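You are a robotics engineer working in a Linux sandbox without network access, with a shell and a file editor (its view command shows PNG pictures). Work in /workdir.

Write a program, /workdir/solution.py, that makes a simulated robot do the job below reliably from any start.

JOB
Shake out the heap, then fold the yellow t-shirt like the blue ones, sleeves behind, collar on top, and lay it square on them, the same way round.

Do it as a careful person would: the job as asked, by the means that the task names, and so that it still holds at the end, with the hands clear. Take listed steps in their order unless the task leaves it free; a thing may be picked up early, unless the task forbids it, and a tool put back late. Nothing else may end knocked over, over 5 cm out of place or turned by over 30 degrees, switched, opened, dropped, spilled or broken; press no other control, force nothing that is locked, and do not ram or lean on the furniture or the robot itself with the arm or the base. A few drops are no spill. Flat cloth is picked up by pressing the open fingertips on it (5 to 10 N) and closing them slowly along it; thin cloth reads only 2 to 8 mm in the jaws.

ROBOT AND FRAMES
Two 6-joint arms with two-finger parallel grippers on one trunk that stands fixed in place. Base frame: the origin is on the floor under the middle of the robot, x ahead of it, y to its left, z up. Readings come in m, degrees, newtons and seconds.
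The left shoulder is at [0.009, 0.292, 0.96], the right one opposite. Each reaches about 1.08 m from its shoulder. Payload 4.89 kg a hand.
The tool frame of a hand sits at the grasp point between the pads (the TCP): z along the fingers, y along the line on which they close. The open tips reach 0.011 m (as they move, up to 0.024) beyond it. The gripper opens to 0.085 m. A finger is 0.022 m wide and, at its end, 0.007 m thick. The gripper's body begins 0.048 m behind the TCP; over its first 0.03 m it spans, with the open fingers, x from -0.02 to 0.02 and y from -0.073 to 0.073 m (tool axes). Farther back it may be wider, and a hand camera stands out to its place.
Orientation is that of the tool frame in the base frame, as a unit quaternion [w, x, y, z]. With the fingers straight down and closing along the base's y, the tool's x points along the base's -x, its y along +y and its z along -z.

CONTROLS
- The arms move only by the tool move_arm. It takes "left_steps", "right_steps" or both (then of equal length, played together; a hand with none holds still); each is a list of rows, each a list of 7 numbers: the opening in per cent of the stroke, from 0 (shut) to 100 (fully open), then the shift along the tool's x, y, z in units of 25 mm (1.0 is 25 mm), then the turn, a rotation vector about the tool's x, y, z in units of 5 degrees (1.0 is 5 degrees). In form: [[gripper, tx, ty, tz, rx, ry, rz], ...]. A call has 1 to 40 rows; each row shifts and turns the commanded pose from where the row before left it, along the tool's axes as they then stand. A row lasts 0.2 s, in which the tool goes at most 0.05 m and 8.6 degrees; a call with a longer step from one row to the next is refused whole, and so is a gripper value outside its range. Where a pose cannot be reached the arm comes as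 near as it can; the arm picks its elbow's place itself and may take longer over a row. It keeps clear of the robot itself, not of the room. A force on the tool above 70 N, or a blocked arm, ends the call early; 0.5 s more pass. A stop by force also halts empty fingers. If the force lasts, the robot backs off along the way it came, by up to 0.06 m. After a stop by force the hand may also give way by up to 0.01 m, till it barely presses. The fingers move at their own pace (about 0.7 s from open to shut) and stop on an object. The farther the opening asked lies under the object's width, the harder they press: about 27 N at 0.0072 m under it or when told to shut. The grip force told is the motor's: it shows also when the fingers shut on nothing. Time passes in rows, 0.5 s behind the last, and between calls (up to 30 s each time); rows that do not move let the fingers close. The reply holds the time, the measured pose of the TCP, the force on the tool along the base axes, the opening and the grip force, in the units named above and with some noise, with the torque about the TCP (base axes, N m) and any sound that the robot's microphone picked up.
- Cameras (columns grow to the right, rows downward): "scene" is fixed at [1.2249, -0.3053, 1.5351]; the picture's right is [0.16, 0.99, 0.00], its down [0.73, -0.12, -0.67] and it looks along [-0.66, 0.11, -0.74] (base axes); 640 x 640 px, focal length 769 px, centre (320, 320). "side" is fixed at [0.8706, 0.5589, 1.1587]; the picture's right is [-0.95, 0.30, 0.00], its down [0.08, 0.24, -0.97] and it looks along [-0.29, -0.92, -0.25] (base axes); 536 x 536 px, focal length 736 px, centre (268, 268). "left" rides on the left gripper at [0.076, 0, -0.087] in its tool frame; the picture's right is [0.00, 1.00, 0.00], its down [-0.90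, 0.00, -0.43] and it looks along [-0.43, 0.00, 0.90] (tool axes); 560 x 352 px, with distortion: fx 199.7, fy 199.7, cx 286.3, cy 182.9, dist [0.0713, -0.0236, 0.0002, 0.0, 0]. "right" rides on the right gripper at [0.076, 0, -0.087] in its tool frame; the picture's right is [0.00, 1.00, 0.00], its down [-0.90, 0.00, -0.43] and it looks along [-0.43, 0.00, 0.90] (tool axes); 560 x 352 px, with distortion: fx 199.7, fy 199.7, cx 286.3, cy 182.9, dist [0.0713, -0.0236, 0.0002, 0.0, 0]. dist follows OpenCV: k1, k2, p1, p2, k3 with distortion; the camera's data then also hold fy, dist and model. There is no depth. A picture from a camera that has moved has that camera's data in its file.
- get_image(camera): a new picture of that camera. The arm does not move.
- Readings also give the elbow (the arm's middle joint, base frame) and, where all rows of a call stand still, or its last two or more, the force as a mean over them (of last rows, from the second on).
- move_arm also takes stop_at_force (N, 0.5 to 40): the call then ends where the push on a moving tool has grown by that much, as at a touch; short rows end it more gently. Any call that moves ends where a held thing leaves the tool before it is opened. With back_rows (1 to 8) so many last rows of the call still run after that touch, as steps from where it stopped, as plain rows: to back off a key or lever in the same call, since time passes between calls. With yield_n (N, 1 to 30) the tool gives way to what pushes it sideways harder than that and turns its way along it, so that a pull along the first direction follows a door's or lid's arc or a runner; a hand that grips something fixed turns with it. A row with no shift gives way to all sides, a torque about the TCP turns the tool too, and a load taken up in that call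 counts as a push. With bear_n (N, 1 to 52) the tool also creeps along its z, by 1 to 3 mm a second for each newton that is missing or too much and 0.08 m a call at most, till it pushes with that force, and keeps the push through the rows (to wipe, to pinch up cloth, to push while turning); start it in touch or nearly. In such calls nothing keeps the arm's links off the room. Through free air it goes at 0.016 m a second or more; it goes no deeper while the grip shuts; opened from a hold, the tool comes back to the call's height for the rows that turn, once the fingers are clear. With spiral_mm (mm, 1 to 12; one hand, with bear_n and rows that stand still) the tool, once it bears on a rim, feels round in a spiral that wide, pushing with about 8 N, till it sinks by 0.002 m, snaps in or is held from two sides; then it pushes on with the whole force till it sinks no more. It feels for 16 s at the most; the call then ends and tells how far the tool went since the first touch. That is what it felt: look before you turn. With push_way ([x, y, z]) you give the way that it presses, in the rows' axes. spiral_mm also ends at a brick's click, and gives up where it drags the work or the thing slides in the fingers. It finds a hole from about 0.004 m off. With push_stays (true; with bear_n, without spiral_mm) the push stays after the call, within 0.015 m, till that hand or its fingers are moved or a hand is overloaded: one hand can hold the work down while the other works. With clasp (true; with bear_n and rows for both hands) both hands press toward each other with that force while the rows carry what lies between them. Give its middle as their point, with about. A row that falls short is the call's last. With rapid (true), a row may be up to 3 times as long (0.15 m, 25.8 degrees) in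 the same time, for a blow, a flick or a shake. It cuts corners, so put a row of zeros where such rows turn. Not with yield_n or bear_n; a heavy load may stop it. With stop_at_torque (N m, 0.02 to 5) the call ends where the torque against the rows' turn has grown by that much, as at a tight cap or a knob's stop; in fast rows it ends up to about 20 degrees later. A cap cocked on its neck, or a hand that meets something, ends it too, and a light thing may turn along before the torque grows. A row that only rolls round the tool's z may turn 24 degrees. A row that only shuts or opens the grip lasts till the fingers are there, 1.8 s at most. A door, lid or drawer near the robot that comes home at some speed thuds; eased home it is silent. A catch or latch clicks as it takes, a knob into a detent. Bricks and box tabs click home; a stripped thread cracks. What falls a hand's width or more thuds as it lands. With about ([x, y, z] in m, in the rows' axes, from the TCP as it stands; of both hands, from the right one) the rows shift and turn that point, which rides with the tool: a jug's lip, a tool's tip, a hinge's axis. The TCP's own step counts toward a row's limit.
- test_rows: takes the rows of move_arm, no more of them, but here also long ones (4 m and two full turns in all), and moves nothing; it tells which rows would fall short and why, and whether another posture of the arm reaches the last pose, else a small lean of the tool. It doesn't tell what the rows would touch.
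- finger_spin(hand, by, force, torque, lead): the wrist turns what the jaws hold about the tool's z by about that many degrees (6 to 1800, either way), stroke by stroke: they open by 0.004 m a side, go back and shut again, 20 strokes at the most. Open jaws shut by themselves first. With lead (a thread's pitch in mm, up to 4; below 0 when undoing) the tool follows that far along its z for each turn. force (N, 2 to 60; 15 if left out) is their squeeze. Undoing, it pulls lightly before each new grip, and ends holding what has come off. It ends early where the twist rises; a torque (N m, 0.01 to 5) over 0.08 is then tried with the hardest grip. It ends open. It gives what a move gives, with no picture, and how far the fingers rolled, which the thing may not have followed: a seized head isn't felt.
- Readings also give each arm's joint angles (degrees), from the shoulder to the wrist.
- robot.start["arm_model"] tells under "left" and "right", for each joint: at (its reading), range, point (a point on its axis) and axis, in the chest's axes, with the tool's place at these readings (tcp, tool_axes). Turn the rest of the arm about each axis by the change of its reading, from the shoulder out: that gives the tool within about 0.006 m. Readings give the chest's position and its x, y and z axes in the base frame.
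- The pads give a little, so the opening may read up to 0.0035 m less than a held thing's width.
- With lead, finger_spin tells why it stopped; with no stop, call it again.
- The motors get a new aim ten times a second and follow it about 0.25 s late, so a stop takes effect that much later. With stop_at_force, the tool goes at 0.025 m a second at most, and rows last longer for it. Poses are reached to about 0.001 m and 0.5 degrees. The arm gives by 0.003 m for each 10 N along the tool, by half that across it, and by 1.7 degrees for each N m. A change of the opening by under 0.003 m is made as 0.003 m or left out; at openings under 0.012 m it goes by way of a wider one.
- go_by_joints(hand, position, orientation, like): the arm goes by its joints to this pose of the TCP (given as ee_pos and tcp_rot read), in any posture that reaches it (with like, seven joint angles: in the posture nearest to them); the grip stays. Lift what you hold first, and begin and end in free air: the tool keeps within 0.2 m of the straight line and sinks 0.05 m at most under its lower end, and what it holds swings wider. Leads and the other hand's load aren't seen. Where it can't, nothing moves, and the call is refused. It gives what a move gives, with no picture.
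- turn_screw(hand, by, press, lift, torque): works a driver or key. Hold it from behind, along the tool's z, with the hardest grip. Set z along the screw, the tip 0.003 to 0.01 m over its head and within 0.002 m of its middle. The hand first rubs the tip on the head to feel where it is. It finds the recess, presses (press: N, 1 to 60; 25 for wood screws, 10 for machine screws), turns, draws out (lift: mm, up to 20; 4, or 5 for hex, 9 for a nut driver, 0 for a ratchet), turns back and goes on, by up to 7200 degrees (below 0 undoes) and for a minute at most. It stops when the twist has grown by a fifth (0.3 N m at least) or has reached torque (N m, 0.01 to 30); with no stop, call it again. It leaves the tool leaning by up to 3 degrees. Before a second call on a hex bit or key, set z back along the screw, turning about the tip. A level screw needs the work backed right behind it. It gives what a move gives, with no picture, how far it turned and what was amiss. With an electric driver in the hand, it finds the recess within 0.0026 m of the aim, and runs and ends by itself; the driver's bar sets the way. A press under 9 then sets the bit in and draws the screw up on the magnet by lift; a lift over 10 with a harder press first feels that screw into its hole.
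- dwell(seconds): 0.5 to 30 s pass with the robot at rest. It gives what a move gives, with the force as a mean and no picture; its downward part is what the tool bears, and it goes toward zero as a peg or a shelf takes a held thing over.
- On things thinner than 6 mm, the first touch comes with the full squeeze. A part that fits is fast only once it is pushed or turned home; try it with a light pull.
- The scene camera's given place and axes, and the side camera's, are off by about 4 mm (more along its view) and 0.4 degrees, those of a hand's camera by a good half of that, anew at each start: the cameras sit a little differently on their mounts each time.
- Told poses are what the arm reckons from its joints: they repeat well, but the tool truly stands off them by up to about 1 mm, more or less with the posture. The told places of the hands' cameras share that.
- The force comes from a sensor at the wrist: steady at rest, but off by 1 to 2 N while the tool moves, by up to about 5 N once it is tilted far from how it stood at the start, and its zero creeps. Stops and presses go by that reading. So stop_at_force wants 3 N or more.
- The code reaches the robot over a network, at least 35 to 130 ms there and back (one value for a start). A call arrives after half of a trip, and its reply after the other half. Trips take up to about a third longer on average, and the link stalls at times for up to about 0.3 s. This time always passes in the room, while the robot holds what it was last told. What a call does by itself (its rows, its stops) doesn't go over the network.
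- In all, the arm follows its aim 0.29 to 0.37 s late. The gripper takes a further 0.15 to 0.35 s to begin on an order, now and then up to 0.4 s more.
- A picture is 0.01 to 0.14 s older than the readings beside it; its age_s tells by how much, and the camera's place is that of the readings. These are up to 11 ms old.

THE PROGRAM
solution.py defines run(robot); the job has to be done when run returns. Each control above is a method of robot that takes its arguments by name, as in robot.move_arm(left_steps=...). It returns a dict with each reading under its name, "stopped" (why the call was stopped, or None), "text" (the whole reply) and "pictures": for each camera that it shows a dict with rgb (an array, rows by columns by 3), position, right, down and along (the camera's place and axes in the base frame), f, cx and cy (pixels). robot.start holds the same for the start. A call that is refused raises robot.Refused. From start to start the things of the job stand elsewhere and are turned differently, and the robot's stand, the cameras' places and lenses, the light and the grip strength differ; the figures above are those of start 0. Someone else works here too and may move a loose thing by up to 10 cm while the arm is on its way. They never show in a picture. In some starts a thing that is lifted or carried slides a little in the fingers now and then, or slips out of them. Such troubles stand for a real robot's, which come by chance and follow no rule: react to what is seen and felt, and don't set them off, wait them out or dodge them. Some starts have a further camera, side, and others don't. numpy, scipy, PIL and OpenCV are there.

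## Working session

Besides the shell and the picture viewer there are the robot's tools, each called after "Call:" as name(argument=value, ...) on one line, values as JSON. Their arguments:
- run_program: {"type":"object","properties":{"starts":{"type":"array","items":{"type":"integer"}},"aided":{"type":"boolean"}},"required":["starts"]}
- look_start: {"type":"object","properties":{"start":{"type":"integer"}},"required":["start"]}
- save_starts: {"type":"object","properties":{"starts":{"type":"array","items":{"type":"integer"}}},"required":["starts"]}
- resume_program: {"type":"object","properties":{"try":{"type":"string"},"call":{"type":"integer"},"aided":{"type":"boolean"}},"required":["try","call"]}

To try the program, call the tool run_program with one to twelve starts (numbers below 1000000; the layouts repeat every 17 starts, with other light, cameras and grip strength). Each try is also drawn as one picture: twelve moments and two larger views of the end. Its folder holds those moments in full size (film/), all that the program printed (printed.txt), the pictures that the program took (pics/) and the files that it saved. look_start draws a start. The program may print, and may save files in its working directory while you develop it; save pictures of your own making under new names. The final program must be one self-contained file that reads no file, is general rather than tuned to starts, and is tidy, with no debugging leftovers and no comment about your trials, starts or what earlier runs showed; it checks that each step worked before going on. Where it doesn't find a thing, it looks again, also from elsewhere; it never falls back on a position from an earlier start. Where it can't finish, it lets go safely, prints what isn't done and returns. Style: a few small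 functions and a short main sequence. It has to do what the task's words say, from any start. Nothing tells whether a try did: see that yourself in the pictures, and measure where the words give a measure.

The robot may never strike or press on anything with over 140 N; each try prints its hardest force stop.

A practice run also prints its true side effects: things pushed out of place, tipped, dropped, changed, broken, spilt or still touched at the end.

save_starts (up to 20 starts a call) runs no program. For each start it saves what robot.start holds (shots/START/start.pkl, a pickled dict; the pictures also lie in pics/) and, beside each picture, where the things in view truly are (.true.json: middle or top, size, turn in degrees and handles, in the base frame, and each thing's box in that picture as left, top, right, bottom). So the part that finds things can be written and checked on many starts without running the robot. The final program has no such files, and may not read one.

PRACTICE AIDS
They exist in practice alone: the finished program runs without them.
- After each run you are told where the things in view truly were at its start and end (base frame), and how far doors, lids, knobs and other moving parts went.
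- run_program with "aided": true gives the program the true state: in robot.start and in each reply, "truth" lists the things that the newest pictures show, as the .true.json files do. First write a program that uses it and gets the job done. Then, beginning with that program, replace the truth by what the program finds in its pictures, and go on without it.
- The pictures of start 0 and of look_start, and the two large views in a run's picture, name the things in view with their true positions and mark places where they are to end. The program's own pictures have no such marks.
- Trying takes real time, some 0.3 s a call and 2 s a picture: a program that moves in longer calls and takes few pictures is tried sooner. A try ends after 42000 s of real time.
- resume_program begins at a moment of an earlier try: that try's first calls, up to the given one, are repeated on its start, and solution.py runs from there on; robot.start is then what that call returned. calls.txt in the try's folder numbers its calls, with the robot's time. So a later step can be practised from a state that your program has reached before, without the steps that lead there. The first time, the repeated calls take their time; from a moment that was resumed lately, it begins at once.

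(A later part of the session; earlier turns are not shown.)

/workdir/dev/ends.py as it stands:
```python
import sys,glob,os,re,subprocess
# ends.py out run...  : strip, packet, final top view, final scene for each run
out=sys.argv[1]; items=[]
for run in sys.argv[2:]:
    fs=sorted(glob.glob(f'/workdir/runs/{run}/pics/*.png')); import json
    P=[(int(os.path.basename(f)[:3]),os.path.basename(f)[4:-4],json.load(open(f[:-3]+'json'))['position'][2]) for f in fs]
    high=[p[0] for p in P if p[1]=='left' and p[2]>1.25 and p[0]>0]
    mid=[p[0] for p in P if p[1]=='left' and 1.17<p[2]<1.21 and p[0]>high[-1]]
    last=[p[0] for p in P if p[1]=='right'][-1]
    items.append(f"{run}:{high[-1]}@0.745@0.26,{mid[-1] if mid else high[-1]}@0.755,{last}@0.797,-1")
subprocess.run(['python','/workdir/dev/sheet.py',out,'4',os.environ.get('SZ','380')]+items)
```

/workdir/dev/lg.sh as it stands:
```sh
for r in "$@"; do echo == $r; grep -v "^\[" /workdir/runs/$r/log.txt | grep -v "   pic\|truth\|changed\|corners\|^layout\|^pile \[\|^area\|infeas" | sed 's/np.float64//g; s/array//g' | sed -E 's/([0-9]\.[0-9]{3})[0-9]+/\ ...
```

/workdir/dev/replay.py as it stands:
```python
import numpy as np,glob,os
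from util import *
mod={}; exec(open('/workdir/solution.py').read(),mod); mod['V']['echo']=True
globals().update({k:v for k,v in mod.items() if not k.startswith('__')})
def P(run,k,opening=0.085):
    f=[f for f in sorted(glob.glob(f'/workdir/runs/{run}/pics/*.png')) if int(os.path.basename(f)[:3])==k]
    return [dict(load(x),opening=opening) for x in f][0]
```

```bash
cd /workdir/dev; for r in 518709 90365 16807 884704; do echo == $r; grep -E "^corners|1\.1[78][0-9]\] .*1\.1[78][0-9]\]" ../runs/027_start$r/log.txt | sed -E "s/'inward'[^}]*//g; s/l\[[-0-9, ]*\]//g" | cut -c1-200 | awk '/^corners/{print; n=0; next} {n++; if (n<=5) print}' | head -44; done
```

```text
== 518709
corners None ({'at': array([0.703, 0.145]), }, {'at': array([ 0.881, -0.026]), })
[  608s   33.3] 10r l:[0.599, 0.657, 1.178] y-90  w5.9 F[0.4, -0.7, -0.1] r:[0.6, 0.353, 1.178] y-40  w4.0 F[0.2, -0.8, 0.4] 
[  747s   36.6]  5r l:[0.599, 0.701, 1.179] y-90  w5.9 F[-0.2, -0.9, 0.4] r:[0.6, 0.311, 1.179] y-40  w4.0 F[-0.3, 0.3, 0.6] 
[  843s   39.1]  8r l:[0.599, 0.702, 1.178] y-90  w5.9 F[0.2, -0.3, -0.5] r:[0.6, 0.311, 1.179] y-40  w4.0 F[0.1, 0.1, 0.4] 
corners near ({'at': array([0.362, 0.568]), }, {'at': array([0.358, 0.427]), })
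[ 4454s  198.8]  7r l:[0.599, 0.549, 1.179] y-90  w3.7 F[-0.3, 0.1, -1.0] r:[0.6, 0.464, 1.178] y110  w2.8 F[-0.2, -0.8, 1.4] 
[ 4597s  200.5]  6r l:[0.599, 0.563, 1.178] y-90  w3.7 F[0.2, -0.6, -0.6] r:[0.599, 0.45, 1.177] y110  w2.8 F[-0.8, -0.3, 2.1] stopped in row 3 (left hand): the force on the tool changed by as much as
[ 4721s  201.9]  5r l:[0.599, 0.569, 1.179] y-90  w3.7 F[0.0, -1.7, -0.9] r:[0.598, 0.445, 1.178] y110  w2.8 F[-0.6, 1.0, 2.0] stopped in row 2 (left hand): the force on the tool changed by as much as
[ 4820s  203.2]  5r l:[0.599, 0.572, 1.178] y-90  w3.7 F[0.2, -2.6, -0.7] r:[0.599, 0.441, 1.178] y110  w2.8 F[-0.7, 2.4, 2.0] stopped in row 2 (right hand): the force on the tool changed by as much a
corners left ({'at': array([0.32 , 0.561]), }, {'at': array([0.434, 0.4  ]), })
[ 6325s  245.0]  8r l:[0.6, 0.644, 1.179] y-90  w2.8 F[0.0, -1.3, -0.4] r:[0.6, 0.368, 1.179] y-90  w3.7 F[-0.1, 0.5, 1.8] 
corners right ({'at': array([0.774, 0.361]), }, {'at': array([0.434, 0.354]), })
[ 8387s  337.7]  8r l:[0.602, 0.66, 1.178] y90  w1.9 F[0.1, -0.5, -0.6] r:[0.599, 0.352, 1.178] y90  w3.1 F[-0.2, 0.2, 0.6] 
[ 8437s  339.8]  5r l:[0.602, 0.684, 1.178] y90  w1.9 F[-0.4, -2.5, -0.4] r:[0.598, 0.329, 1.177] y90  w3.1 F[-0.1, 2.2, 1.5] stopped in row 4 (right hand): the force on the tool changed by as much as
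[ 8506s  342.4]  8r l:[0.6, 0.676, 1.179] y90  w1.9 F[-0.2, -0.8, -0.9] r:[0.601, 0.335, 1.179] y90  w3.1 F[0.1, 1.5, 1.1] 
corners left ({'at': array([0.349, 0.661]), }, {'at': array([0.625, 0.357]), })
[ 8908s  370.9]  6r l:[0.6, 0.68, 1.179] y-90  w2.8 F[-0.5, -0.1, -0.3] r:[0.6, 0.331, 1.177] y-90  w4.0 F[0.5, 0.4, 1.6] 
[ 8951s  373.3]  3r l:[0.6, 0.7, 1.177] y-90  w2.8 F[-0.2, -0.4, -0.3] r:[0.6, 0.312, 1.178] y-90  w4.0 F[0.0, 0.8, 1.2] 
corners near ({'at': array([0.358, 0.725]), }, {'at': array([0.367, 0.276]), })
[ 9410s  405.2]  6r l:[0.599, 0.7, 1.178] y-90  w5.3 F[-0.5, -0.2, -1.0] r:[0.6, 0.311, 1.178] y90  w4.3 F[0.1, -0.2, 0.9] 
[ 9481s  408.1]  8r l:[0.599, 0.7, 1.179] y-90  w5.3 F[-0.4, -0.1, -0.4] r:[0.6, 0.311, 1.178] y90  w4.3 F[0.0, -0.3, 1.2] 
corners left ({'at': array([0.362, 0.73 ]), }, {'at': array([0.483, 0.297]), })
[ 9879s  436.2]  6r l:[0.601, 0.698, 1.181] y-90  w4.3 F[-0.6, 0.4, 0.2] r:[0.6, 0.311, 1.178] y-90  w4.7 F[-0.4, 0.2, 1.2] 
[ 9939s  439.1]  8r l:[0.6, 0.701, 1.179] y-90  w4.3 F[-0.5, -0.2, -0.2] r:[0.599, 0.311, 1.179] y-90  w4.7 F[0.5, 0.3, 1.2] 
corners right ({'at': array([0.592, 0.541]), }, {'at': array([0.363, 0.276]), })
[10305s  465.8]  9r l:[0.601, 0.656, 1.178] y90  w2.8 F[-0.6, -0.3, -0.7] r:[0.6, 0.354, 1.177] y90  w5.3 F[0.3, -0.1, 0.7] 
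[10347s  467.8]  5r l:[0.601, 0.679, 1.178] y90  w2.8 F[-0.4, -1.9, 0.4] r:[0.601, 0.332, 1.177] y90  w4.7 F[0.1, 1.7, 1.0] stopped in row 4 (right hand): the force on the tool changed by as much as w
[10372s  469.2]  3r l:[0.601, 0.685, 1.179] y90  w2.8 F[-0.6, -3.3, -0.1] r:[0.6, 0.325, 1.177] y90  w4.7 F[0.1, 2.8, 0.6] stopped in row 3 (right hand): the force on the tool changed by as much as wa
[10423s  471.8]  8r l:[0.599, 0.679, 1.178] y90  w2.8 F[-0.4, -1.3, -0.7] r:[0.601, 0.333, 1.179] y90  w4.7 F[0.0, 1.1, 0.9] 
== 90365
corners None ({'at': array([ 0.761, -0.14 ]), }, {'at': array([ 0.847, -0.368]), })
[  531s   31.1]  9r l:[0.6, 0.338, 1.177] y-90  w6.5 F[0.2, 0.2, -0.1] r:[0.6, 0.06, 1.178] y60  w4.0 F[-0.7, -0.1, -0.5] 
[  650s   34.1]  6r l:[0.6, 0.394, 1.178] y-90  w6.5 F[-0.3, -1.9, 0.0] r:[0.6, 0.004, 1.177] y60  w4.0 F[-0.2, 2.0, -0.4] 
corners None ({'at': array([0.558, 0.43 ]), }, {'at': array([0.672, 0.276]), })
[ 2476s   95.2]  9r l:[0.598, 0.324, 1.178] y-90  w8.0 F[0.6, 0.3, -0.6] r:[0.6, 0.076, 1.178] y-90  w4.0 F[-0.7, 0.1, -1.0] 
[ 2591s   97.3]  4r l:[0.598, 0.36, 1.178] y-90  w8.0 F[0.7, -0.6, -0.2] r:[0.6, 0.04, 1.178] y-90  w4.0 F[0.1, 0.1, -0.1] 
[ 2705s   99.4]  4r l:[0.599, 0.395, 1.178] y-90  w8.0 F[0.5, -0.5, 0.0] r:[0.601, 0.005, 1.178] y-90  w4.0 F[-0.1, 0.4, -0.7] 
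[ 2852s  101.8]  8r l:[0.599, 0.395, 1.178] y-90  w8.0 F[1.0, -0.3, -0.7] r:[0.6, 0.005, 1.178] y-90  w4.0 F[-0.4, 0.6, -0.9] 
corners near ({'at': array([0.356, 0.434]), }, {'at': array([ 0.372, -0.031]), })
[ 3545s  124.8]  6r l:[0.6, 0.395, 1.179] y-90  w6.5 F[0.8, -0.3, -0.2] r:[0.6, 0.005, 1.178] y-90  w3.6 F[-0.3, 0.0, -0.6] 
[ 3623s  127.2]  8r l:[0.6, 0.396, 1.179] y-90  w6.5 F[0.6, -0.7, -0.3] r:[0.6, 0.005, 1.178] y-90  w3.6 F[-0.1, -0.2, -0.3] 
corners left ({'at': array([0.346, 0.422]), }, {'at': array([0.598, 0.304]), })
[ 4287s  154.5] 12r l:[0.6, 0.324, 1.179] y-90  w7.6 F[0.7, 0.3, -0.5] r:[0.6, 0.076, 1.178] y-90  w3.6 F[-0.2, 0.3, -0.7] 
[ 4354s  156.3]  4r l:[0.6, 0.344, 1.179] y-90  w7.6 F[1.1, -2.6, 0.1] r:[0.599, 0.056, 1.178] y-90  w3.6 F[-0.1, 2.0, -0.6] stopped in row 3 (left hand): the force on the tool changed by as much as w
corners right ({'at': array([0.784, 0.055]), }, {'at': array([0.439, 0.032]), })
[ 6895s  237.2] 12r l:[0.6, 0.351, 1.178] y90  w3.6 F[0.5, -0.4, -0.4] r:[0.599, 0.051, 1.178] y90  w4.0 F[-0.2, 1.4, -0.5] 
[ 6966s  238.8]  5r l:[0.601, 0.38, 1.178] y90  w3.6 F[0.8, 0.3, 0.1] r:[0.6, 0.02, 1.178] y90  w0.0 F[0.2, -0.1, 0.2] stopped in row 4 (right hand): the held thing left the tool; the commanded pose i
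[ 7063s  241.5] 10r l:[0.688, 0.219, 1.178] y22  w3.6 F[0.5, 0.4, 0.4] r:[0.529, 0.03, 1.178] y56  w0.0 F[0.4, 0.2, -0.1] 
corners None ({'at': array([0.739, 0.188]), }, {'at': array([0.718, 0.012]), })
[ 7916s  268.0]  6r l:[0.598, 0.305, 1.178] y-90  w2.5 F[1.0, -19.0, 0.1] r:[0.597, 0.096, 1.178] y90  w5.5 F[0.1, 19.2, -0.4] 
[ 7996s  271.7]  8r l:[0.601, 0.301, 1.179] y-90  w2.5 F[0.1, -5.7, 0.0] r:[0.602, 0.099, 1.178] y90  w5.5 F[0.0, 6.7, -0.2] 
== 16807
corners None ({'at': array([0.693, 0.125]), }, {'at': array([ 0.853, -0.058]), })
[  677s   26.4]  8r l:[0.599, 0.478, 1.178] y-90  w4.9 F[0.2, 0.2, -0.3] r:[0.6, 0.188, 1.177] y-40  w3.8 F[0.5, -0.3, 0.5] 
[  949s   29.2]  6r l:[0.599, 0.529, 1.177] y-90  w4.9 F[-0.3, -1.7, -0.2] r:[0.6, 0.139, 1.178] y-40  w3.8 F[0.7, 2.2, 1.3] 
corners None ({'at': array([0.527, 0.56 ]), }, {'at': array([0.603, 0.368]), })
[ 2844s   87.5]  6r l:[0.599, 0.456, 1.179] y-90  w4.9 F[-0.1, -0.2, -0.3] r:[0.6, 0.21, 1.179] y90  w6.3 F[0.6, 1.7, 1.2] 
[ 2963s   89.5]  4r l:[0.599, 0.479, 1.179] y-90  w4.9 F[0.0, -1.7, 0.0] r:[0.599, 0.188, 1.179] y90  w6.3 F[-0.4, 2.6, 0.7] stopped in row 4 (left hand): the force on the tool changed by as much as w
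[ 3107s   92.1]  8r l:[0.6, 0.47, 1.179] y-90  w4.9 F[0.1, -0.2, -0.7] r:[0.6, 0.195, 1.179] y90  w6.3 F[0.2, 2.0, 2.0] 
corners near ({'at': array([0.348, 0.504]), }, {'at': array([0.367, 0.142]), })
[ 3807s  117.0]  6r l:[0.599, 0.486, 1.178] y-90  w5.3 F[-0.1, 0.3, 0.0] r:[0.599, 0.179, 1.178] y-90  w6.3 F[-0.5, 1.1, 0.6] 
[ 3909s  120.1]  5r l:[0.598, 0.526, 1.179] y-90  w5.3 F[-0.1, -1.2, -0.2] r:[0.599, 0.139, 1.178] y-90  w3.8 F[-0.2, 1.8, 0.6] 
[ 4009s  122.5]  8r l:[0.598, 0.526, 1.179] y-90  w5.3 F[0.0, -0.8, -0.2] r:[0.6, 0.137, 1.179] y-90  w3.8 F[0.9, 1.7, 0.3] 
corners left ({'at': array([0.336, 0.537]), }, {'at': array([0.534, 0.509]), })
[ 5026s  152.2]  8r l:[0.599, 0.418, 1.181] y-90  w4.9 F[-0.3, -1.2, -0.1] r:[0.6, 0.247, 1.179] y-80  w2.8 F[-0.3, 3.2, 0.6] 
[ 5105s  153.5]  6r l:[0.599, 0.423, 1.181] y-90  w4.9 F[-0.3, -3.0, -0.3] r:[0.601, 0.242, 1.179] y-80  w2.4 F[-0.1, 3.9, 0.5] stopped in row 2 (left hand): the force on the tool changed by as much a
[ 5283s  156.4]  8r l:[0.6, 0.416, 1.179] y-90  w4.9 F[-0.1, -0.5, -0.1] r:[0.599, 0.249, 1.179] y-80  w2.4 F[0.0, 1.2, 0.9] 
corners right ({'at': array([0.781, 0.484]), }, {'at': array([0.487, 0.225]), })
[ 6688s  206.2]  7r l:[0.598, 0.5, 1.177] y90  w3.5 F[0.5, 0.6, -0.2] r:[0.6, 0.164, 1.177] y90  w3.8 F[-0.1, 1.4, 0.6] 
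[ 6773s  208.1]  3r l:[0.599, 0.521, 1.179] y90  w3.5 F[0.2, -1.6, -0.1] r:[0.599, 0.145, 1.177] y90  w3.8 F[0.2, 2.2, 0.2] stopped in row 3 (left hand): the force on the tool changed by as much as wa
[ 6829s  209.4]  1r l:[0.6, 0.525, 1.179] y90  w3.5 F[0.1, -3.4, -0.2] r:[0.599, 0.139, 1.178] y90  w3.8 F[0.8, 3.8, -0.5] stopped in row 1 (right hand): the force on the tool changed by as much as wa
[ 6942s  211.8]  8r l:[0.599, 0.518, 1.178] y90  w3.5 F[0.1, -0.8, -0.6] r:[0.6, 0.147, 1.179] y90  w3.8 F[-0.7, 1.8, -0.1] 
corners left ({'at': array([0.345, 0.542]), }, {'at': array([0.63, 0.48]), })
[ 7552s  240.8]  7r l:[0.599, 0.465, 1.178] y-90  w3.8 F[-0.3, -0.7, -0.3] r:[0.6, 0.202, 1.179] y-90  w1.8 F[0.3, 1.1, 0.4] 
[ 7594s  242.4]  4r l:[0.599, 0.476, 1.178] y-90  w3.8 F[0.4, -1.8, 0.1] r:[0.601, 0.191, 1.179] y-90  w1.8 F[1.1, 2.6, 1.2] stopped in row 3 (left hand): the force on the tool changed by as much as w
[ 7671s  245.0]  8r l:[0.6, 0.468, 1.179] y-90  w3.8 F[0.5, -0.6, -0.3] r:[0.599, 0.197, 1.179] y-90  w1.8 F[0.7, 1.5, 0.0] 
corners near ({'at': array([0.366, 0.494]), }, {'at': array([0.343, 0.224]), })
[ 8185s  273.4]  4r l:[0.6, 0.466, 1.179] y90  w4.6 F[-0.2, -3.0, -0.1] r:[0.6, 0.202, 1.179] y90  w3.5 F[0.3, 4.6, 0.6] stopped in row 3 (left hand): the force on the tool changed by as much as was a
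[ 8260s  276.2]  8r l:[0.6, 0.458, 1.179] y90  w4.6 F[-0.2, -1.3, -1.1] r:[0.6, 0.207, 1.179] y90  w3.5 F[0.4, 2.7, 0.3] 
== 884704
corners None ({'at': array([ 0.628, -0.165]), }, {'at': array([ 0.733, -0.386]), })
[  648s   32.0] 10r l:[0.598, 0.346, 1.178] y-90  w4.0 F[1.3, 0.3, -0.9] r:[0.6, 0.053, 1.178] y90  w4.0 F[0.5, 0.1, 0.1] 
[  823s   35.6]  5r l:[0.598, 0.394, 1.178] y-90  w4.0 F[0.7, -0.7, -0.3] r:[0.601, 0.005, 1.179] y90  w4.0 F[0.0, 0.8, 0.0] 
[ 1049s   42.5] 12r l:[0.629, -0.103, 1.178] y-66  w0.0 F[0.0, 0.6, -0.8] r:[0.719, -0.303, 1.179] y85  w4.0 F[0.1, 0.6, -0.6] 
corners None ({'at': array([ 0.848, -0.331]), }, {'at': array([ 0.648, -0.343]), })
[ 2168s   76.0]  4r l:[0.6, 0.367, 1.178] y60  w1.9 F[0.6, -1.1, -0.4] r:[0.601, 0.033, 1.179] y90  w3.1 F[0.3, 0.3, 0.0] 
[ 2224s   77.5]  3r l:[0.6, 0.378, 1.179] y60  w1.9 F[0.8, -3.1, -0.7] r:[0.6, 0.022, 1.179] y90  w3.1 F[0.8, 2.9, 0.2] stopped in row 3 (right hand): the force on the tool changed by as much as was a
[ 2308s   79.8]  8r l:[0.599, 0.37, 1.179] y60  w1.9 F[0.3, -1.0, -0.5] r:[0.6, 0.029, 1.179] y90  w3.1 F[0.3, 1.4, -0.7] 
corners near ({'at': array([0.339, 0.4  ]), }, {'at': array([ 0.353, -0.018]), })
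[ 2995s  102.9]  6r l:[0.599, 0.384, 1.179] y-90  w3.1 F[0.7, -0.8, -0.9] r:[0.601, 0.014, 1.179] y90  w4.0 F[0.0, 0.3, -0.1] 
corners left ({'at': array([0.334, 0.404]), }, {'at': array([0.636, 0.077]), })
[ 3700s  130.9]  8r l:[0.599, 0.394, 1.178] y-90  w3.7 F[0.7, -0.8, 0.0] r:[0.6, 0.004, 1.178] y-90  w4.3 F[0.5, 0.3, 0.4] 
[ 3779s  133.3]  8r l:[0.599, 0.395, 1.179] y-90  w3.7 F[0.1, 0.2, -1.2] r:[0.6, 0.005, 1.178] y-90  w4.3 F[0.4, 1.1, 0.2] 
corners right ({'at': array([0.619, 0.107]), }, {'at': array([ 0.364, -0.025]), })
[ 4438s  160.2]  4r l:[0.599, 0.339, 1.179] y90  w3.1 F[0.2, -3.6, -0.8] r:[0.6, 0.06, 1.178] y90  w4.0 F[0.9, 3.4, 0.3] stopped in row 3 (left hand): the force on the tool changed by as much as was a
corners left ({'at': array([0.603, 0.404]), }, {'at': array([0.783, 0.349]), })
[ 7433s  244.7] 11r l:[0.599, 0.299, 1.179] y90  w4.0 F[-0.1, -4.2, -0.1] r:[0.599, 0.098, 1.177] y-90  w3.7 F[0.1, 3.5, -0.2] 
[ 7490s  245.9]  5r l:[0.599, 0.302, 1.179] y90  w4.0 F[0.1, -5.0, -0.4] r:[0.599, 0.096, 1.177] y-90  w3.7 F[0.0, 4.5, 0.2] stopped in row 2 (right hand): the force on the tool changed by as much as 
corners near ({'at': array([0.383, 0.323]), }, {'at': array([0.329, 0.134]), })
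[ 8268s  274.3]  9r l:[0.598, 0.28, 1.179] y90  w6.5 F[0.7, -1.0, -0.6] r:[0.599, 0.118, 1.178] y90  w4.7 F[0.5, 0.9, 0.3] 
[ 8335s  276.1]  6r l:[0.598, 0.298, 1.179] y90  w6.5 F[-0.2, -2.1, -0.1] r:[0.599, 0.099, 1.179] y90  w4.0 F[0.1, 2.1, 0.7] stopped in row 3 (left hand): the force on the tool changed by as much as w
[ 8417s  278.7]  8r l:[0.6, 0.292, 1.179] y90  w6.5 F[0.2, 0.6, -0.9] r:[0.6, 0.109, 1.179] y90  w3.1 F[0.3, 0.2, 0.4] 
```

```bash
cd /workdir/dev; SZ=300 python ends.py /tmp/e27.png 027_start122387 027_start454137 027_start698831 027_start899551 027_start206133 027_start445970; for r in 122387 454137 698831 899551 206133 445970; do echo == $r; grep -E "^(band|packet)" -A1 ../runs/027_start$r/log.txt | grep -v "^\[" | tr -d '\n' | sed -E 's/np.float64//g; s/array//g; s/([0-9]\.[0-9]{3})[0-9]+/\1/g' | cut -c1-520; echo; done; cat /tmp/t12.py
```

```text
== 122387
band {'middle': ([0.571, 0.317]), 'along': ([ 1., -0.]), 'length': (0.436), 'width': (0.160), 'widths': ([0.156, 0.154, 0.154, 0.158, 0.16 , 0.16 , 0.16 , 0.162, 0.162])}--packet {'middle': ([0.673, 0.319]), 'along': ([1.   , 0.031]), 'length': (0.222), 'width': (0.158), 'widths': ([0.156, 0.158, 0.158, 0.16 , 0.16 , 0.16 , 0.158, 0.156, 0.154])} [([0.667, 0.3  ])]

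== 454137
band {'middle': ([0.59 , 0.555]), 'along': ([1.   , 0.015]), 'length': (0.440), 'width': (0.168), 'widths': ([0.162, 0.164, 0.164, 0.164, 0.166, 0.168, 0.168, 0.17 , 0.168])}--packet {'middle': ([0.47 , 0.556]), 'along': ([0.99 , 0.143]), 'length': (0.226), 'width': (0.168), 'widths': ([0.176, 0.172, 0.174, 0.172, 0.17 , 0.17 , 0.168, 0.168, 0.158])} [([0.475, 0.529])]

== 698831
band {'middle': ([0.582, 0.55 ]), 'along': ([0.999, 0.048]), 'length': (0.437), 'width': (0.172), 'widths': ([0.162, 0.162, 0.164, 0.168, 0.17 , 0.172, 0.174, 0.178, 0.176])}--packet {'middle': ([0.459, 0.549]), 'along': ([0.997, 0.083]), 'length': (0.218), 'width': (0.177), 'widths': ([0.178, 0.178, 0.18 , 0.18 , 0.18 , 0.178, 0.176, 0.172, 0.17 ])} [([0.456, 0.519])]

== 899551
band {'middle': ([0.567, 0.317]), 'along': ([ 1., -0.]), 'length': (0.436), 'width': (0.168), 'widths': ([0.172, 0.172, 0.168, 0.166, 0.17 , 0.166, 0.168, 0.17 , 0.17 ])}--packet {'middle': ([0.682, 0.304]), 'along': ([0.999, 0.054]), 'length': (0.214), 'width': (0.174), 'widths': ([0.168, 0.17 , 0.174, 0.176, 0.174, 0.176, 0.178, 0.176, 0.176])} [([0.676, 0.271])]

== 206133
band {'middle': ([0.578, 0.457]), 'along': ([ 0.999, -0.034]), 'length': (0.432), 'width': (0.167), 'widths': ([0.16 , 0.162, 0.16 , 0.164, 0.166, 0.166, 0.168, 0.17 , 0.17 ])}--packet {'middle': ([0.626, 0.441]), 'along': ([ 0.998, -0.057]), 'length': (0.222), 'width': (0.169), 'widths': ([0.172, 0.17 , 0.172, 0.172, 0.17 , 0.17 , 0.168, 0.166, 0.164])} [([0.633, 0.416])]

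== 445970
band {'middle': ([0.578, 0.429]), 'along': ([ 1.  , -0.01]), 'length': (0.442), 'width': (0.169), 'widths': ([0.164, 0.166, 0.168, 0.17 , 0.172, 0.172, 0.17 , 0.17 , 0.168])}--packet {'middle': ([0.663, 0.426]), 'along': ([ 0.999, -0.035]), 'length': (0.221), 'width': (0.171), 'widths': ([0.174, 0.172, 0.172, 0.17 , 0.17 , 0.168, 0.168, 0.168, 0.168])} [([0.659, 0.397])]

import sys; sys.path.insert(0,'/workdir/dev')
from replay import *
import json,re
def notch(s,way):
    pts=outline(s); hull=cv2.convexHull(pts.astype(np.float32),returnPoints=False)[:,0]; hull=np.sort(hull)
    front=(pts@way).max(); best=None
    for a,b in zip(hull,np.roll(hull,-1)):
        p,q=pts[a],pts[b]
        if min(p@way,q@way)>front-0.045 and abs((p-q)@left_of(way))>0.04:
            seg=pts[a:b] if b>a else np.vstack([pts[a:],pts[:b]])
            n=left_of(unit(q-p)); dep=np.maximum(0,(seg-p)@n)
            if best is None or dep.sum()>best[0]: best=(dep.sum(),(seg*dep[:,None]**2).sum(0)/max(1e-12,(dep**2).sum()),(p+q)/2,np.linalg.norm(p-q))
    return best
R={}
for d in sorted(sum([glob.glob(f'/workdir/runs/{p}_start*') for p in sys.argv[1:]],[])):
    run=os.path.basename(d); T=open(d+'/log.txt').read()
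    fs=sorted(glob.glob(d+'/pics/*.png'))
    Q=[(int(os.path.basename(f)[:3]),os.path.basename(f)[4:-4],json.load(open(f[:-3]+'json'))['position'][2]) for f in fs]
    high=[p[0] for p in Q if p[1]=='left' and p[2]>1.25 and p[0]>0]
    s=footprint([P(run,high[-T.count('\nband')])])['mask']; band=band_of(s,AHEAD); way=band['along']
    n=notch(s,-way)
    if not n: print(run,'no notch'); continue
    c=n[1]+0.05*way; l,r=(extent(s,c,k*left_of(way)) for k in (1,-1))
    txt=f"{run:16s} strip: collar {n[3]:.3f} left {l:.3f} right {r:.3f}"; row=[l,r]
    if '\npacket' in T:
        f=footprint([P(run,[p[0] for p in Q if p[1]=='right'][-1])],0.058)['mask']; g=band_of(f,AHEAD); n=notch(f,g['along'])
        if n:
            c=n[1]-0.04*g['along']; l,r=(extent(f,c,k*left_of(g['along'])) for k in (1,-1)); txt+=f" | final collar {n[3]:.3f} left {l:.3f} right {r:.3f} offset {(r-l)/2:6.3f}"; R.setdefault(run[:3],[]).append(row+[l,r])
    print(txt)
for k,v in R.items(): print(k,np.round(np.mean(v,0),4),np.round(np.std(v,0),4))
```

View /tmp/e27.png

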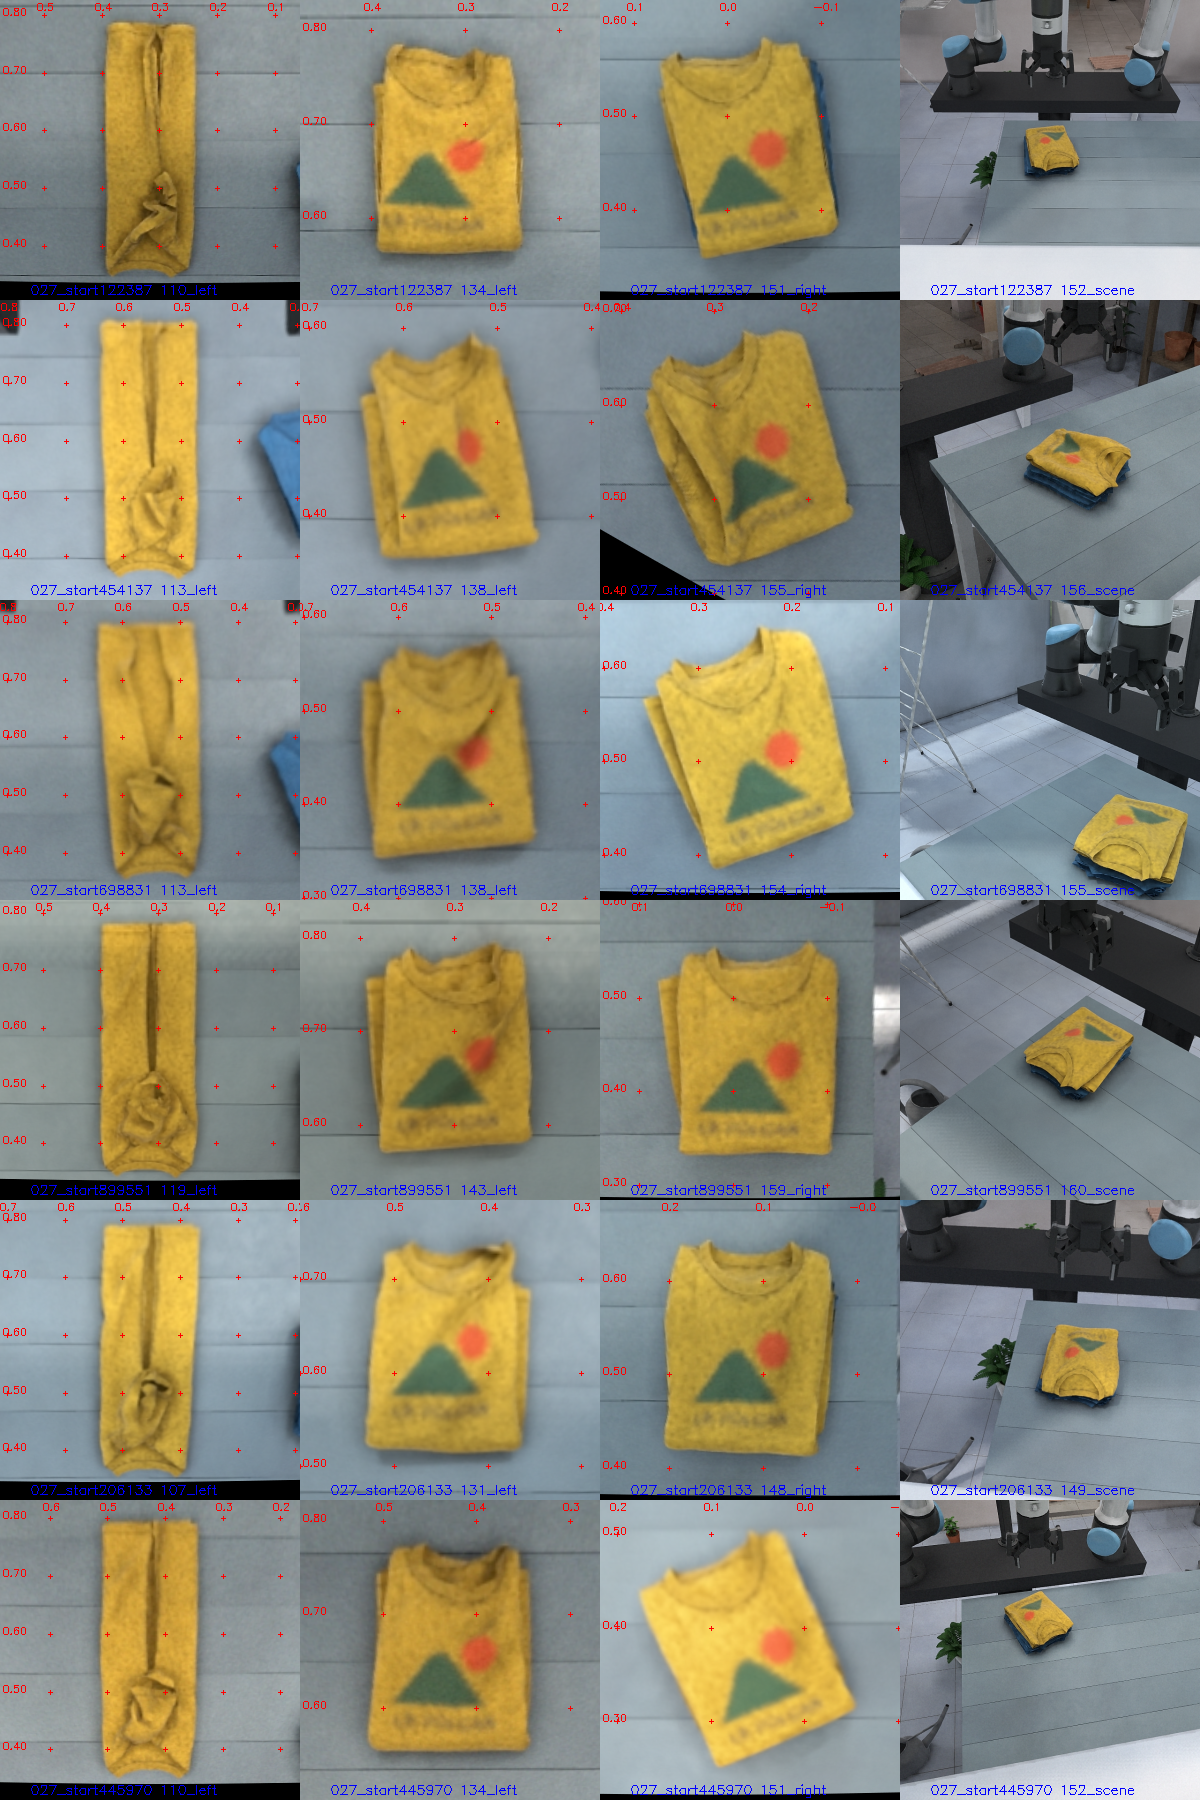

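```bash
cd /workdir/dev; grep -n "TUCK" old_job9.py old_job10.py | head; for r in 122387 454137 698831 899551 206133 445970; do echo == $r; awk '/^band/{p=1} /^packet/{p=0} p' ../runs/027_start$r/log.txt | grep -v -E "truth|changed|pic |^band|^ +0\." | sed -E "s/F\[[^]]*\]//g" | cut -c1-170; done; python /tmp/t12.py 027 2>&1 | tail -14
```

```text
old_job10.py:8:HEM_TUCK = {-1: 0.012, 1: 0.022}                    # the hem is folded narrower, so that it ends hidden under the shoulders
old_job10.py:163:    line -= HEM_TUCK[side] if mark == HEM_MARK else 0.003
== 122387
[ 2781s  139.5] 15r l:[0.367, 0.379, 0.822] y-90 l[6, 0] w48.3  r:[0.367, 0.268, 0.822] y90 l[6, 5] w48.3  
[ 2822s  141.3]  4r l:[0.367, 0.379, 0.743] y-90 l[6, 0] w48.3  r:[0.367, 0.268, 0.744] y90 l[6, 5] w48.3  
[ 3000s  144.5]  6r l:[0.39, 0.379, 0.744] y-90 l[6, 0] w3.7  r:[0.391, 0.269, 0.744] y90 l[6, 5] w3.7  
top limit 0.765 excess 0.03398441733339485 pull 0.03398441733339485
[ 3102s  146.5]  6r l:[0.385, 0.379, 0.794] y-90 l[0, 0] w3.2  r:[0.386, 0.269, 0.793] y90 l[0, 6] w3.2  
[ 3243s  148.6]  7r l:[0.584, 0.372, 0.794] y-90 l[0, 0] w3.2  r:[0.584, 0.262, 0.793] y90 l[0, 6] w3.2  
hem seen from [0.585 0.317] middle [0.755 0.322] askew -0.006 lead 0.0201
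[ 3341s  150.2]  3r l:[0.66, 0.377, 0.833] y-90 l[0, 0] w3.2  r:[0.648, 0.267, 0.832] y90 l[0, 6] w3.2  
hem seen from [0.654 0.322] middle [0.747 0.322] askew 0.002 lead 0.0161
[ 3418s  151.6]  2r l:[0.718, 0.377, 0.828] y-90 l[0, 0] w3.2  r:[0.696, 0.268, 0.83] y90 l[6, 6] w3.2  
hem seen from [0.707 0.322] middle [0.75  0.323] askew 0.004 lead 0.0121
[ 3530s  153.4]  4r l:[0.758, 0.377, 0.756] y-90 l[0, 0] w3.2  r:[0.726, 0.269, 0.758] y90 l[6, 6] w3.7  
[ 3611s  155.6]  7r l:[0.789, 0.378, 0.816] y-90 l[0, 0] w22.3  r:[0.757, 0.268, 0.818] y90 l[12, 12] w22.3  
[ 3639s  159.3] 14r l:[0.45, 0.8, 1.099] y0 l[0, 0] w85.1  r:[0.512, -0.028, 1.043] y0 l[-4, 0] w85.1  
pile [ 0.465 -0.028] [0.985 0.173] 0.2120212574005127 0.17962809991836548
[ 3650s  163.5] 12r l:[0.707, 0.325, 1.074] y0 l[-2, 0] w85.1  r:[0.451, -0.35, 1.099] y0 l[0, 0] w85.1  
== 454137
[ 4062s  166.1] 20r l:[0.382, 0.618, 0.822] y-89 l[6, 0] w45.8  r:[0.38, 0.489, 0.825] y111 l[0, 16] w45.5  
[ 4087s  168.2]  4r l:[0.383, 0.618, 0.744] y-89 l[6, 0] w45.8  r:[0.383, 0.49, 0.746] y111 l[0, 16] w45.5  
[ 4189s  170.8]  6r l:[0.405, 0.619, 0.744] y-89 l[6, 0] w3.5  r:[0.402, 0.499, 0.745] y111 l[0, 16] w3.5  
top limit 0.5349999999999998 excess 0.28476210804977087 pull 0.06398348920132851
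[ 4317s  173.9]  9r l:[0.34, 0.617, 0.951] y-89 l[-2, -4] w3.2  r:[0.339, 0.497, 0.951] y111 l[-2, 20] w3.2  
[ 4535s  177.2]  8r l:[0.369, 0.618, 0.935] y-89 l[0, -6] w3.2  r:[0.369, 0.498, 0.935] y111 l[6, 18] w3.2  
[ 4595s  178.2]  1r l:[0.355, 0.611, 0.948] y-89 l[0, -6] w3.2  r:[0.354, 0.491, 0.947] y111 l[0, 18] w3.2  
hem seen from [0.355 0.552] middle [0.536 0.563] askew 0.002 lead 0.0081
[ 4755s  180.3]  4r l:[0.44, 0.621, 0.884] y-89 l[0, -6] w3.2  r:[0.432, 0.5, 0.883] y111 l[12, 18] w3.2  
hem seen from [0.436 0.561] middle [0.534 0.563] askew 0.006 lead 0.0
[ 4899s  182.2]  3r l:[0.499, 0.622, 0.839] y-89 l[0, 0] w3.2  r:[0.49, 0.503, 0.838] y111 l[12, 24] w3.2  
hem seen from [0.494 0.563] middle [0.531 0.563] askew 0.008 lead 0.0001
[ 5082s  184.2]  4r l:[0.527, 0.622, 0.758] y-89 l[0, 0] w3.2  r:[0.519, 0.504, 0.758] y111 l[18, 24] w3.2  
[ 5259s  186.4]  7r l:[0.558, 0.623, 0.818] y-89 l[0, 0] w22.4  r:[0.55, 0.504, 0.816] y111 l[18, 30] w22.4  
[ 5338s  191.0] 19r l:[0.45, 0.8, 1.1] y0 l[0, 0] w85.1  r:[0.595, 0.233, 1.041] y-30 l[-3, 4] w85.1  
pile [0.554 0.265] [0.93  0.367] 0.21458273720741272 0.18079429459571839
[ 5350s  195.1] 14r l:[0.488, 0.561, 1.076] y0 l[-2, 0] w85.1  r:[0.451, -0.35, 1.099] y0 l[0, 0] w85.1  
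== 698831
[ 3209s  156.4] 19r l:[0.372, 0.603, 0.821] y-87 l[6, 0] w45.2  r:[0.379, 0.481, 0.825] y113 l[0, 16] w45.2  
[ 3244s  158.3]  4r l:[0.372, 0.601, 0.743] y-87 l[6, 0] w45.2  r:[0.377, 0.482, 0.745] y113 l[0, 16] w45.2  
[ 3393s  161.2]  6r l:[0.393, 0.602, 0.744] y-87 l[6, 0] w5.3  r:[0.395, 0.491, 0.745] y113 l[0, 16] w4.2  
top limit 0.5449999999999998 excess 0.26510609013781306 pull 0.0543876957080463
[ 3515s  164.0]  9r l:[0.338, 0.599, 0.951] y-87 l[0, -2] w4.2  r:[0.341, 0.488, 0.951] y113 l[-2, 20] w4.2  
[ 3584s  166.3]  8r l:[0.368, 0.6, 0.926] y-87 l[0, 0] w4.2  r:[0.371, 0.49, 0.926] y113 l[0, 18] w4.2  
[ 3610s  167.3]  1r l:[0.363, 0.596, 0.929] y-87 l[0, 0] w4.2  r:[0.366, 0.484, 0.929] y113 l[0, 18] w4.2  
hem seen from [0.365 0.54 ] middle [0.539 0.555] askew 0.003 lead -0.0039
[ 3674s  169.1]  4r l:[0.436, 0.604, 0.872] y-87 l[0, 0] w4.2  r:[0.442, 0.494, 0.872] y113 l[6, 18] w4.2  
hem seen from [0.439 0.55 ] middle [0.538 0.554] askew 0.001 lead -0.0042
[ 3782s  171.8]  3r l:[0.493, 0.607, 0.828] y-87 l[0, 0] w4.2  r:[0.502, 0.497, 0.828] y113 l[6, 24] w4.2  
hem seen from [0.498 0.552] middle [0.537 0.554] askew -0.001 lead -0.0137
[ 3873s  173.7]  4r l:[0.52, 0.609, 0.759] y-87 l[0, 0] w4.2  r:[0.539, 0.499, 0.758] y113 l[18, 24] w4.2  
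[ 3976s  176.8]  7r l:[0.552, 0.61, 0.817] y-87 l[0, 0] w22.0  r:[0.57, 0.5, 0.816] y113 l[18, 30] w22.0  
[ 3987s  180.8] 16r l:[0.451, 0.8, 1.101] y0 l[0, 0] w84.7  r:[0.559, 0.238, 1.042] y-0 l[-4, 0] w84.7  
pile [0.513 0.239] [0.933 0.36 ] 0.21582169425487518 0.18123304438591004
[ 3999s  184.7] 14r l:[0.495, 0.551, 1.075] y-0 l[-2, 0] w84.7  r:[0.446, -0.351, 1.098] y0 l[0, 0] w84.7  
== 899551
[ 2835s  150.8] 15r l:[0.363, 0.394, 0.824] y-90 l[6, 5] w45.8  r:[0.365, 0.258, 0.824] y90 l[6, 5] w46.5  
[ 2896s  153.4]  4r l:[0.364, 0.395, 0.745] y-90 l[6, 5] w45.8  r:[0.364, 0.259, 0.745] y90 l[6, 5] w46.5  
[ 3055s  156.7]  6r l:[0.384, 0.395, 0.744] y-90 l[6, 5] w4.6  r:[0.387, 0.259, 0.744] y90 l[6, 5] w4.9  
top limit 0.765 excess 0.030016230285826 pull 0.030016230285826
[ 3142s  158.6]  6r l:[0.384, 0.395, 0.794] y-90 l[0, 0] w3.5  r:[0.385, 0.259, 0.793] y90 l[0, 0] w3.5  
[ 3259s  160.6]  7r l:[0.584, 0.385, 0.793] y-90 l[0, 0] w3.5  r:[0.585, 0.249, 0.793] y90 l[0, 0] w3.5  
hem seen from [0.585 0.317] middle [0.756 0.308] askew 0.004 lead 0.0041
[ 3343s  162.1]  3r l:[0.657, 0.376, 0.834] y-90 l[0, 0] w3.5  r:[0.654, 0.24, 0.833] y90 l[0, 0] w3.5  
hem seen from [0.655 0.308] middle [0.757 0.309] askew 0.002 lead 0.0001
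[ 3415s  163.7]  3r l:[0.718, 0.376, 0.829] y-90 l[0, 0] w3.5  r:[0.717, 0.241, 0.829] y90 l[6, 6] w3.5  
hem seen from [0.717 0.309] middle [0.765 0.312] askew 0.01 lead 0.0041
[ 3500s  165.5]  4r l:[0.76, 0.38, 0.757] y-90 l[0, 0] w3.8  r:[0.755, 0.244, 0.759] y90 l[6, 12] w3.5  
[ 3574s  167.7]  7r l:[0.79, 0.379, 0.817] y-90 l[0, 0] w22.0  r:[0.786, 0.244, 0.818] y90 l[6, 18] w21.7  
[ 3583s  171.2] 14r l:[0.451, 0.799, 1.101] y0 l[0, 0] w84.7  r:[0.488, -0.025, 1.042] y0 l[-4, 0] w85.1  
pile [ 0.439 -0.025] [1.    0.014] 0.21495733749866486 0.18201985549926758
[ 3593s  175.4] 13r l:[0.723, 0.313, 1.074] y-0 l[-2, 0] w84.7  r:[0.451, -0.35, 1.1] y0 l[0, 0] w85.1  
== 206133
[ 2929s  147.6] 18r l:[0.377, 0.517, 0.823] y-92 l[6, -5] w46.8  r:[0.373, 0.409, 0.825] y98 l[5, 11] w46.3  
[ 2961s  149.6]  4r l:[0.378, 0.517, 0.743] y-92 l[6, -5] w46.8  r:[0.374, 0.41, 0.746] y98 l[5, 11] w46.3  
[ 3142s  152.6]  6r l:[0.399, 0.516, 0.744] y-92 l[6, -5] w4.1  r:[0.397, 0.414, 0.745] y98 l[5, 11] w5.5  
top limit 0.695 excess 0.10878950266052222 pull 0.05828584194641556
[ 3432s  156.7] 11r l:[0.37, 0.517, 0.794] y-92 l[0, -6] w3.6  r:[0.366, 0.415, 0.791] y98 l[-6, 6] w4.3  
[ 3520s  158.8]  5r l:[0.517, 0.509, 0.794] y-92 l[0, 0] w3.6  r:[0.513, 0.407, 0.794] y98 l[0, 12] w4.3  
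hem seen from [0.515 0.459] middle [0.687 0.436] askew -0.006 lead -0.002
[ 3585s  160.5]  3r l:[0.587, 0.49, 0.835] y-92 l[0, 0] w3.6  r:[0.587, 0.388, 0.835] y98 l[6, 12] w4.3  
hem seen from [0.587 0.44 ] middle [0.689 0.436] askew -0.005 lead -0.0037
[ 3643s  162.2]  3r l:[0.648, 0.488, 0.83] y-92 l[0, 0] w3.6  r:[0.649, 0.385, 0.83] y98 l[18, 12] w4.3  
hem seen from [0.649 0.437] middle [0.691 0.435] askew -0.005 lead 0.0002
[ 3761s  164.7]  5r l:[0.682, 0.487, 0.758] y-92 l[0, 0] w3.6  r:[0.684, 0.384, 0.758] y98 l[18, 18] w4.3  
[ 3859s  166.9]  7r l:[0.713, 0.485, 0.817] y-92 l[0, 0] w22.1  r:[0.715, 0.382, 0.817] y98 l[18, 24] w22.3  
[ 3877s  170.5] 14r l:[0.449, 0.8, 1.1] y0 l[0, 0] w85.2  r:[0.572, 0.113, 1.042] y-0 l[-4, 0] w84.7  
pile [0.523 0.113] [ 0.996 -0.087] 0.21402540397644043 0.1809586991071701
[ 3888s  174.7] 11r l:[0.648, 0.438, 1.075] y0 l[-2, 0] w85.2  r:[0.45, -0.35, 1.1] y0 l[0, 0] w84.7  
== 445970
[ 3617s  153.5] 17r l:[0.37, 0.496, 0.822] y-91 l[6, 0] w46.7  r:[0.368, 0.375, 0.823] y89 l[6, 10] w47.3  
[ 3643s  155.8]  4r l:[0.37, 0.495, 0.743] y-91 l[6, 0] w46.7  r:[0.369, 0.375, 0.745] y89 l[6, 10] w47.3  
[ 3718s  157.8]  6r l:[0.39, 0.495, 0.744] y-91 l[6, 0] w4.0  r:[0.391, 0.376, 0.744] y89 l[6, 10] w4.0  
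top limit 0.765 excess 0.043751278272528 pull 0.043751278272528
[ 3815s  160.1]  7r l:[0.377, 0.496, 0.794] y-91 l[0, -6] w2.7  r:[0.377, 0.376, 0.792] y89 l[-6, 0] w4.0  
[ 3953s  163.3]  7r l:[0.585, 0.488, 0.794] y-91 l[0, 0] w2.7  r:[0.584, 0.37, 0.794] y89 l[6, 6] w4.0  
hem seen from [0.585 0.428] middle [0.758 0.423] askew -0.007 lead 0.0151
[ 4087s  166.2]  3r l:[0.663, 0.483, 0.833] y-91 l[0, 0] w2.7  r:[0.651, 0.364, 0.833] y89 l[12, 12] w4.0  
hem seen from [0.658 0.424] middle [0.756 0.424] askew 0.001 lead 0.0112
[ 4167s  168.2]  3r l:[0.725, 0.482, 0.828] y-91 l[0, 0] w2.7  r:[0.705, 0.365, 0.828] y89 l[18, 18] w3.5  
hem seen from [0.715 0.424] middle [0.755 0.424] askew 0.003 lead None
[ 4273s  170.5]  4r l:[0.758, 0.483, 0.758] y-91 l[0, 0] w2.7  r:[0.736, 0.365, 0.758] y89 l[18, 24] w3.5  
[ 4360s  172.7]  7r l:[0.789, 0.482, 0.817] y-91 l[0, 0] w22.0  r:[0.767, 0.365, 0.816] y89 l[24, 30] w21.5  
[ 4370s  176.2] 13r l:[0.452, 0.802, 1.101] y0 l[0, 0] w85.3  r:[0.422, 0.058, 1.042] y0 l[-4, 0] w85.3  
pile [0.376 0.059] [0.915 0.404] 0.20988323879241944 0.176569770693779
[ 4384s  180.2] 10r l:[0.712, 0.424, 1.074] y-0 l[-2, 0] w85.3  r:[0.449, -0.35, 1.099] y0 l[0, 0] w85.3  
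027_start122387  strip: collar 0.100 left 0.065 right 0.089 | final collar 0.097 left 0.081 right 0.084 offset  0.002
027_start16807   strip: collar 0.049 left 0.101 right 0.056
027_start206133  strip: collar 0.103 left 0.086 right 0.070 | final collar 0.089 left 0.086 right 0.092 offset  0.003
027_start360981  strip: collar 0.052 left 0.087 right 0.067
027_start445970  strip: collar 0.106 left 0.083 right 0.079 | final collar 0.095 left 0.085 right 0.086 offset  0.000
027_start454137  strip: collar 0.104 left 0.077 right 0.083 | final collar 0.086 left 0.084 right 0.103 offset  0.010
027_start518709 no notch
027_start698831  strip: collar 0.106 left 0.076 right 0.080 | final collar 0.097 left 0.092 right 0.103 offset  0.006
027_start731648  strip: collar 0.052 left 0.095 right 0.072
027_start884704  strip: collar 0.042 left 0.079 right 0.095
027_start899551  strip: collar 0.100 left 0.082 right 0.090 | final collar 0.102 left 0.110 right 0.082 offset -0.014
027_start90365   strip: collar 0.045 left 0.080 right 0.081
027 [0.0782 0.082  0.0896 0.0918] [0.007  0.0067 0.0095 0.0087]
```

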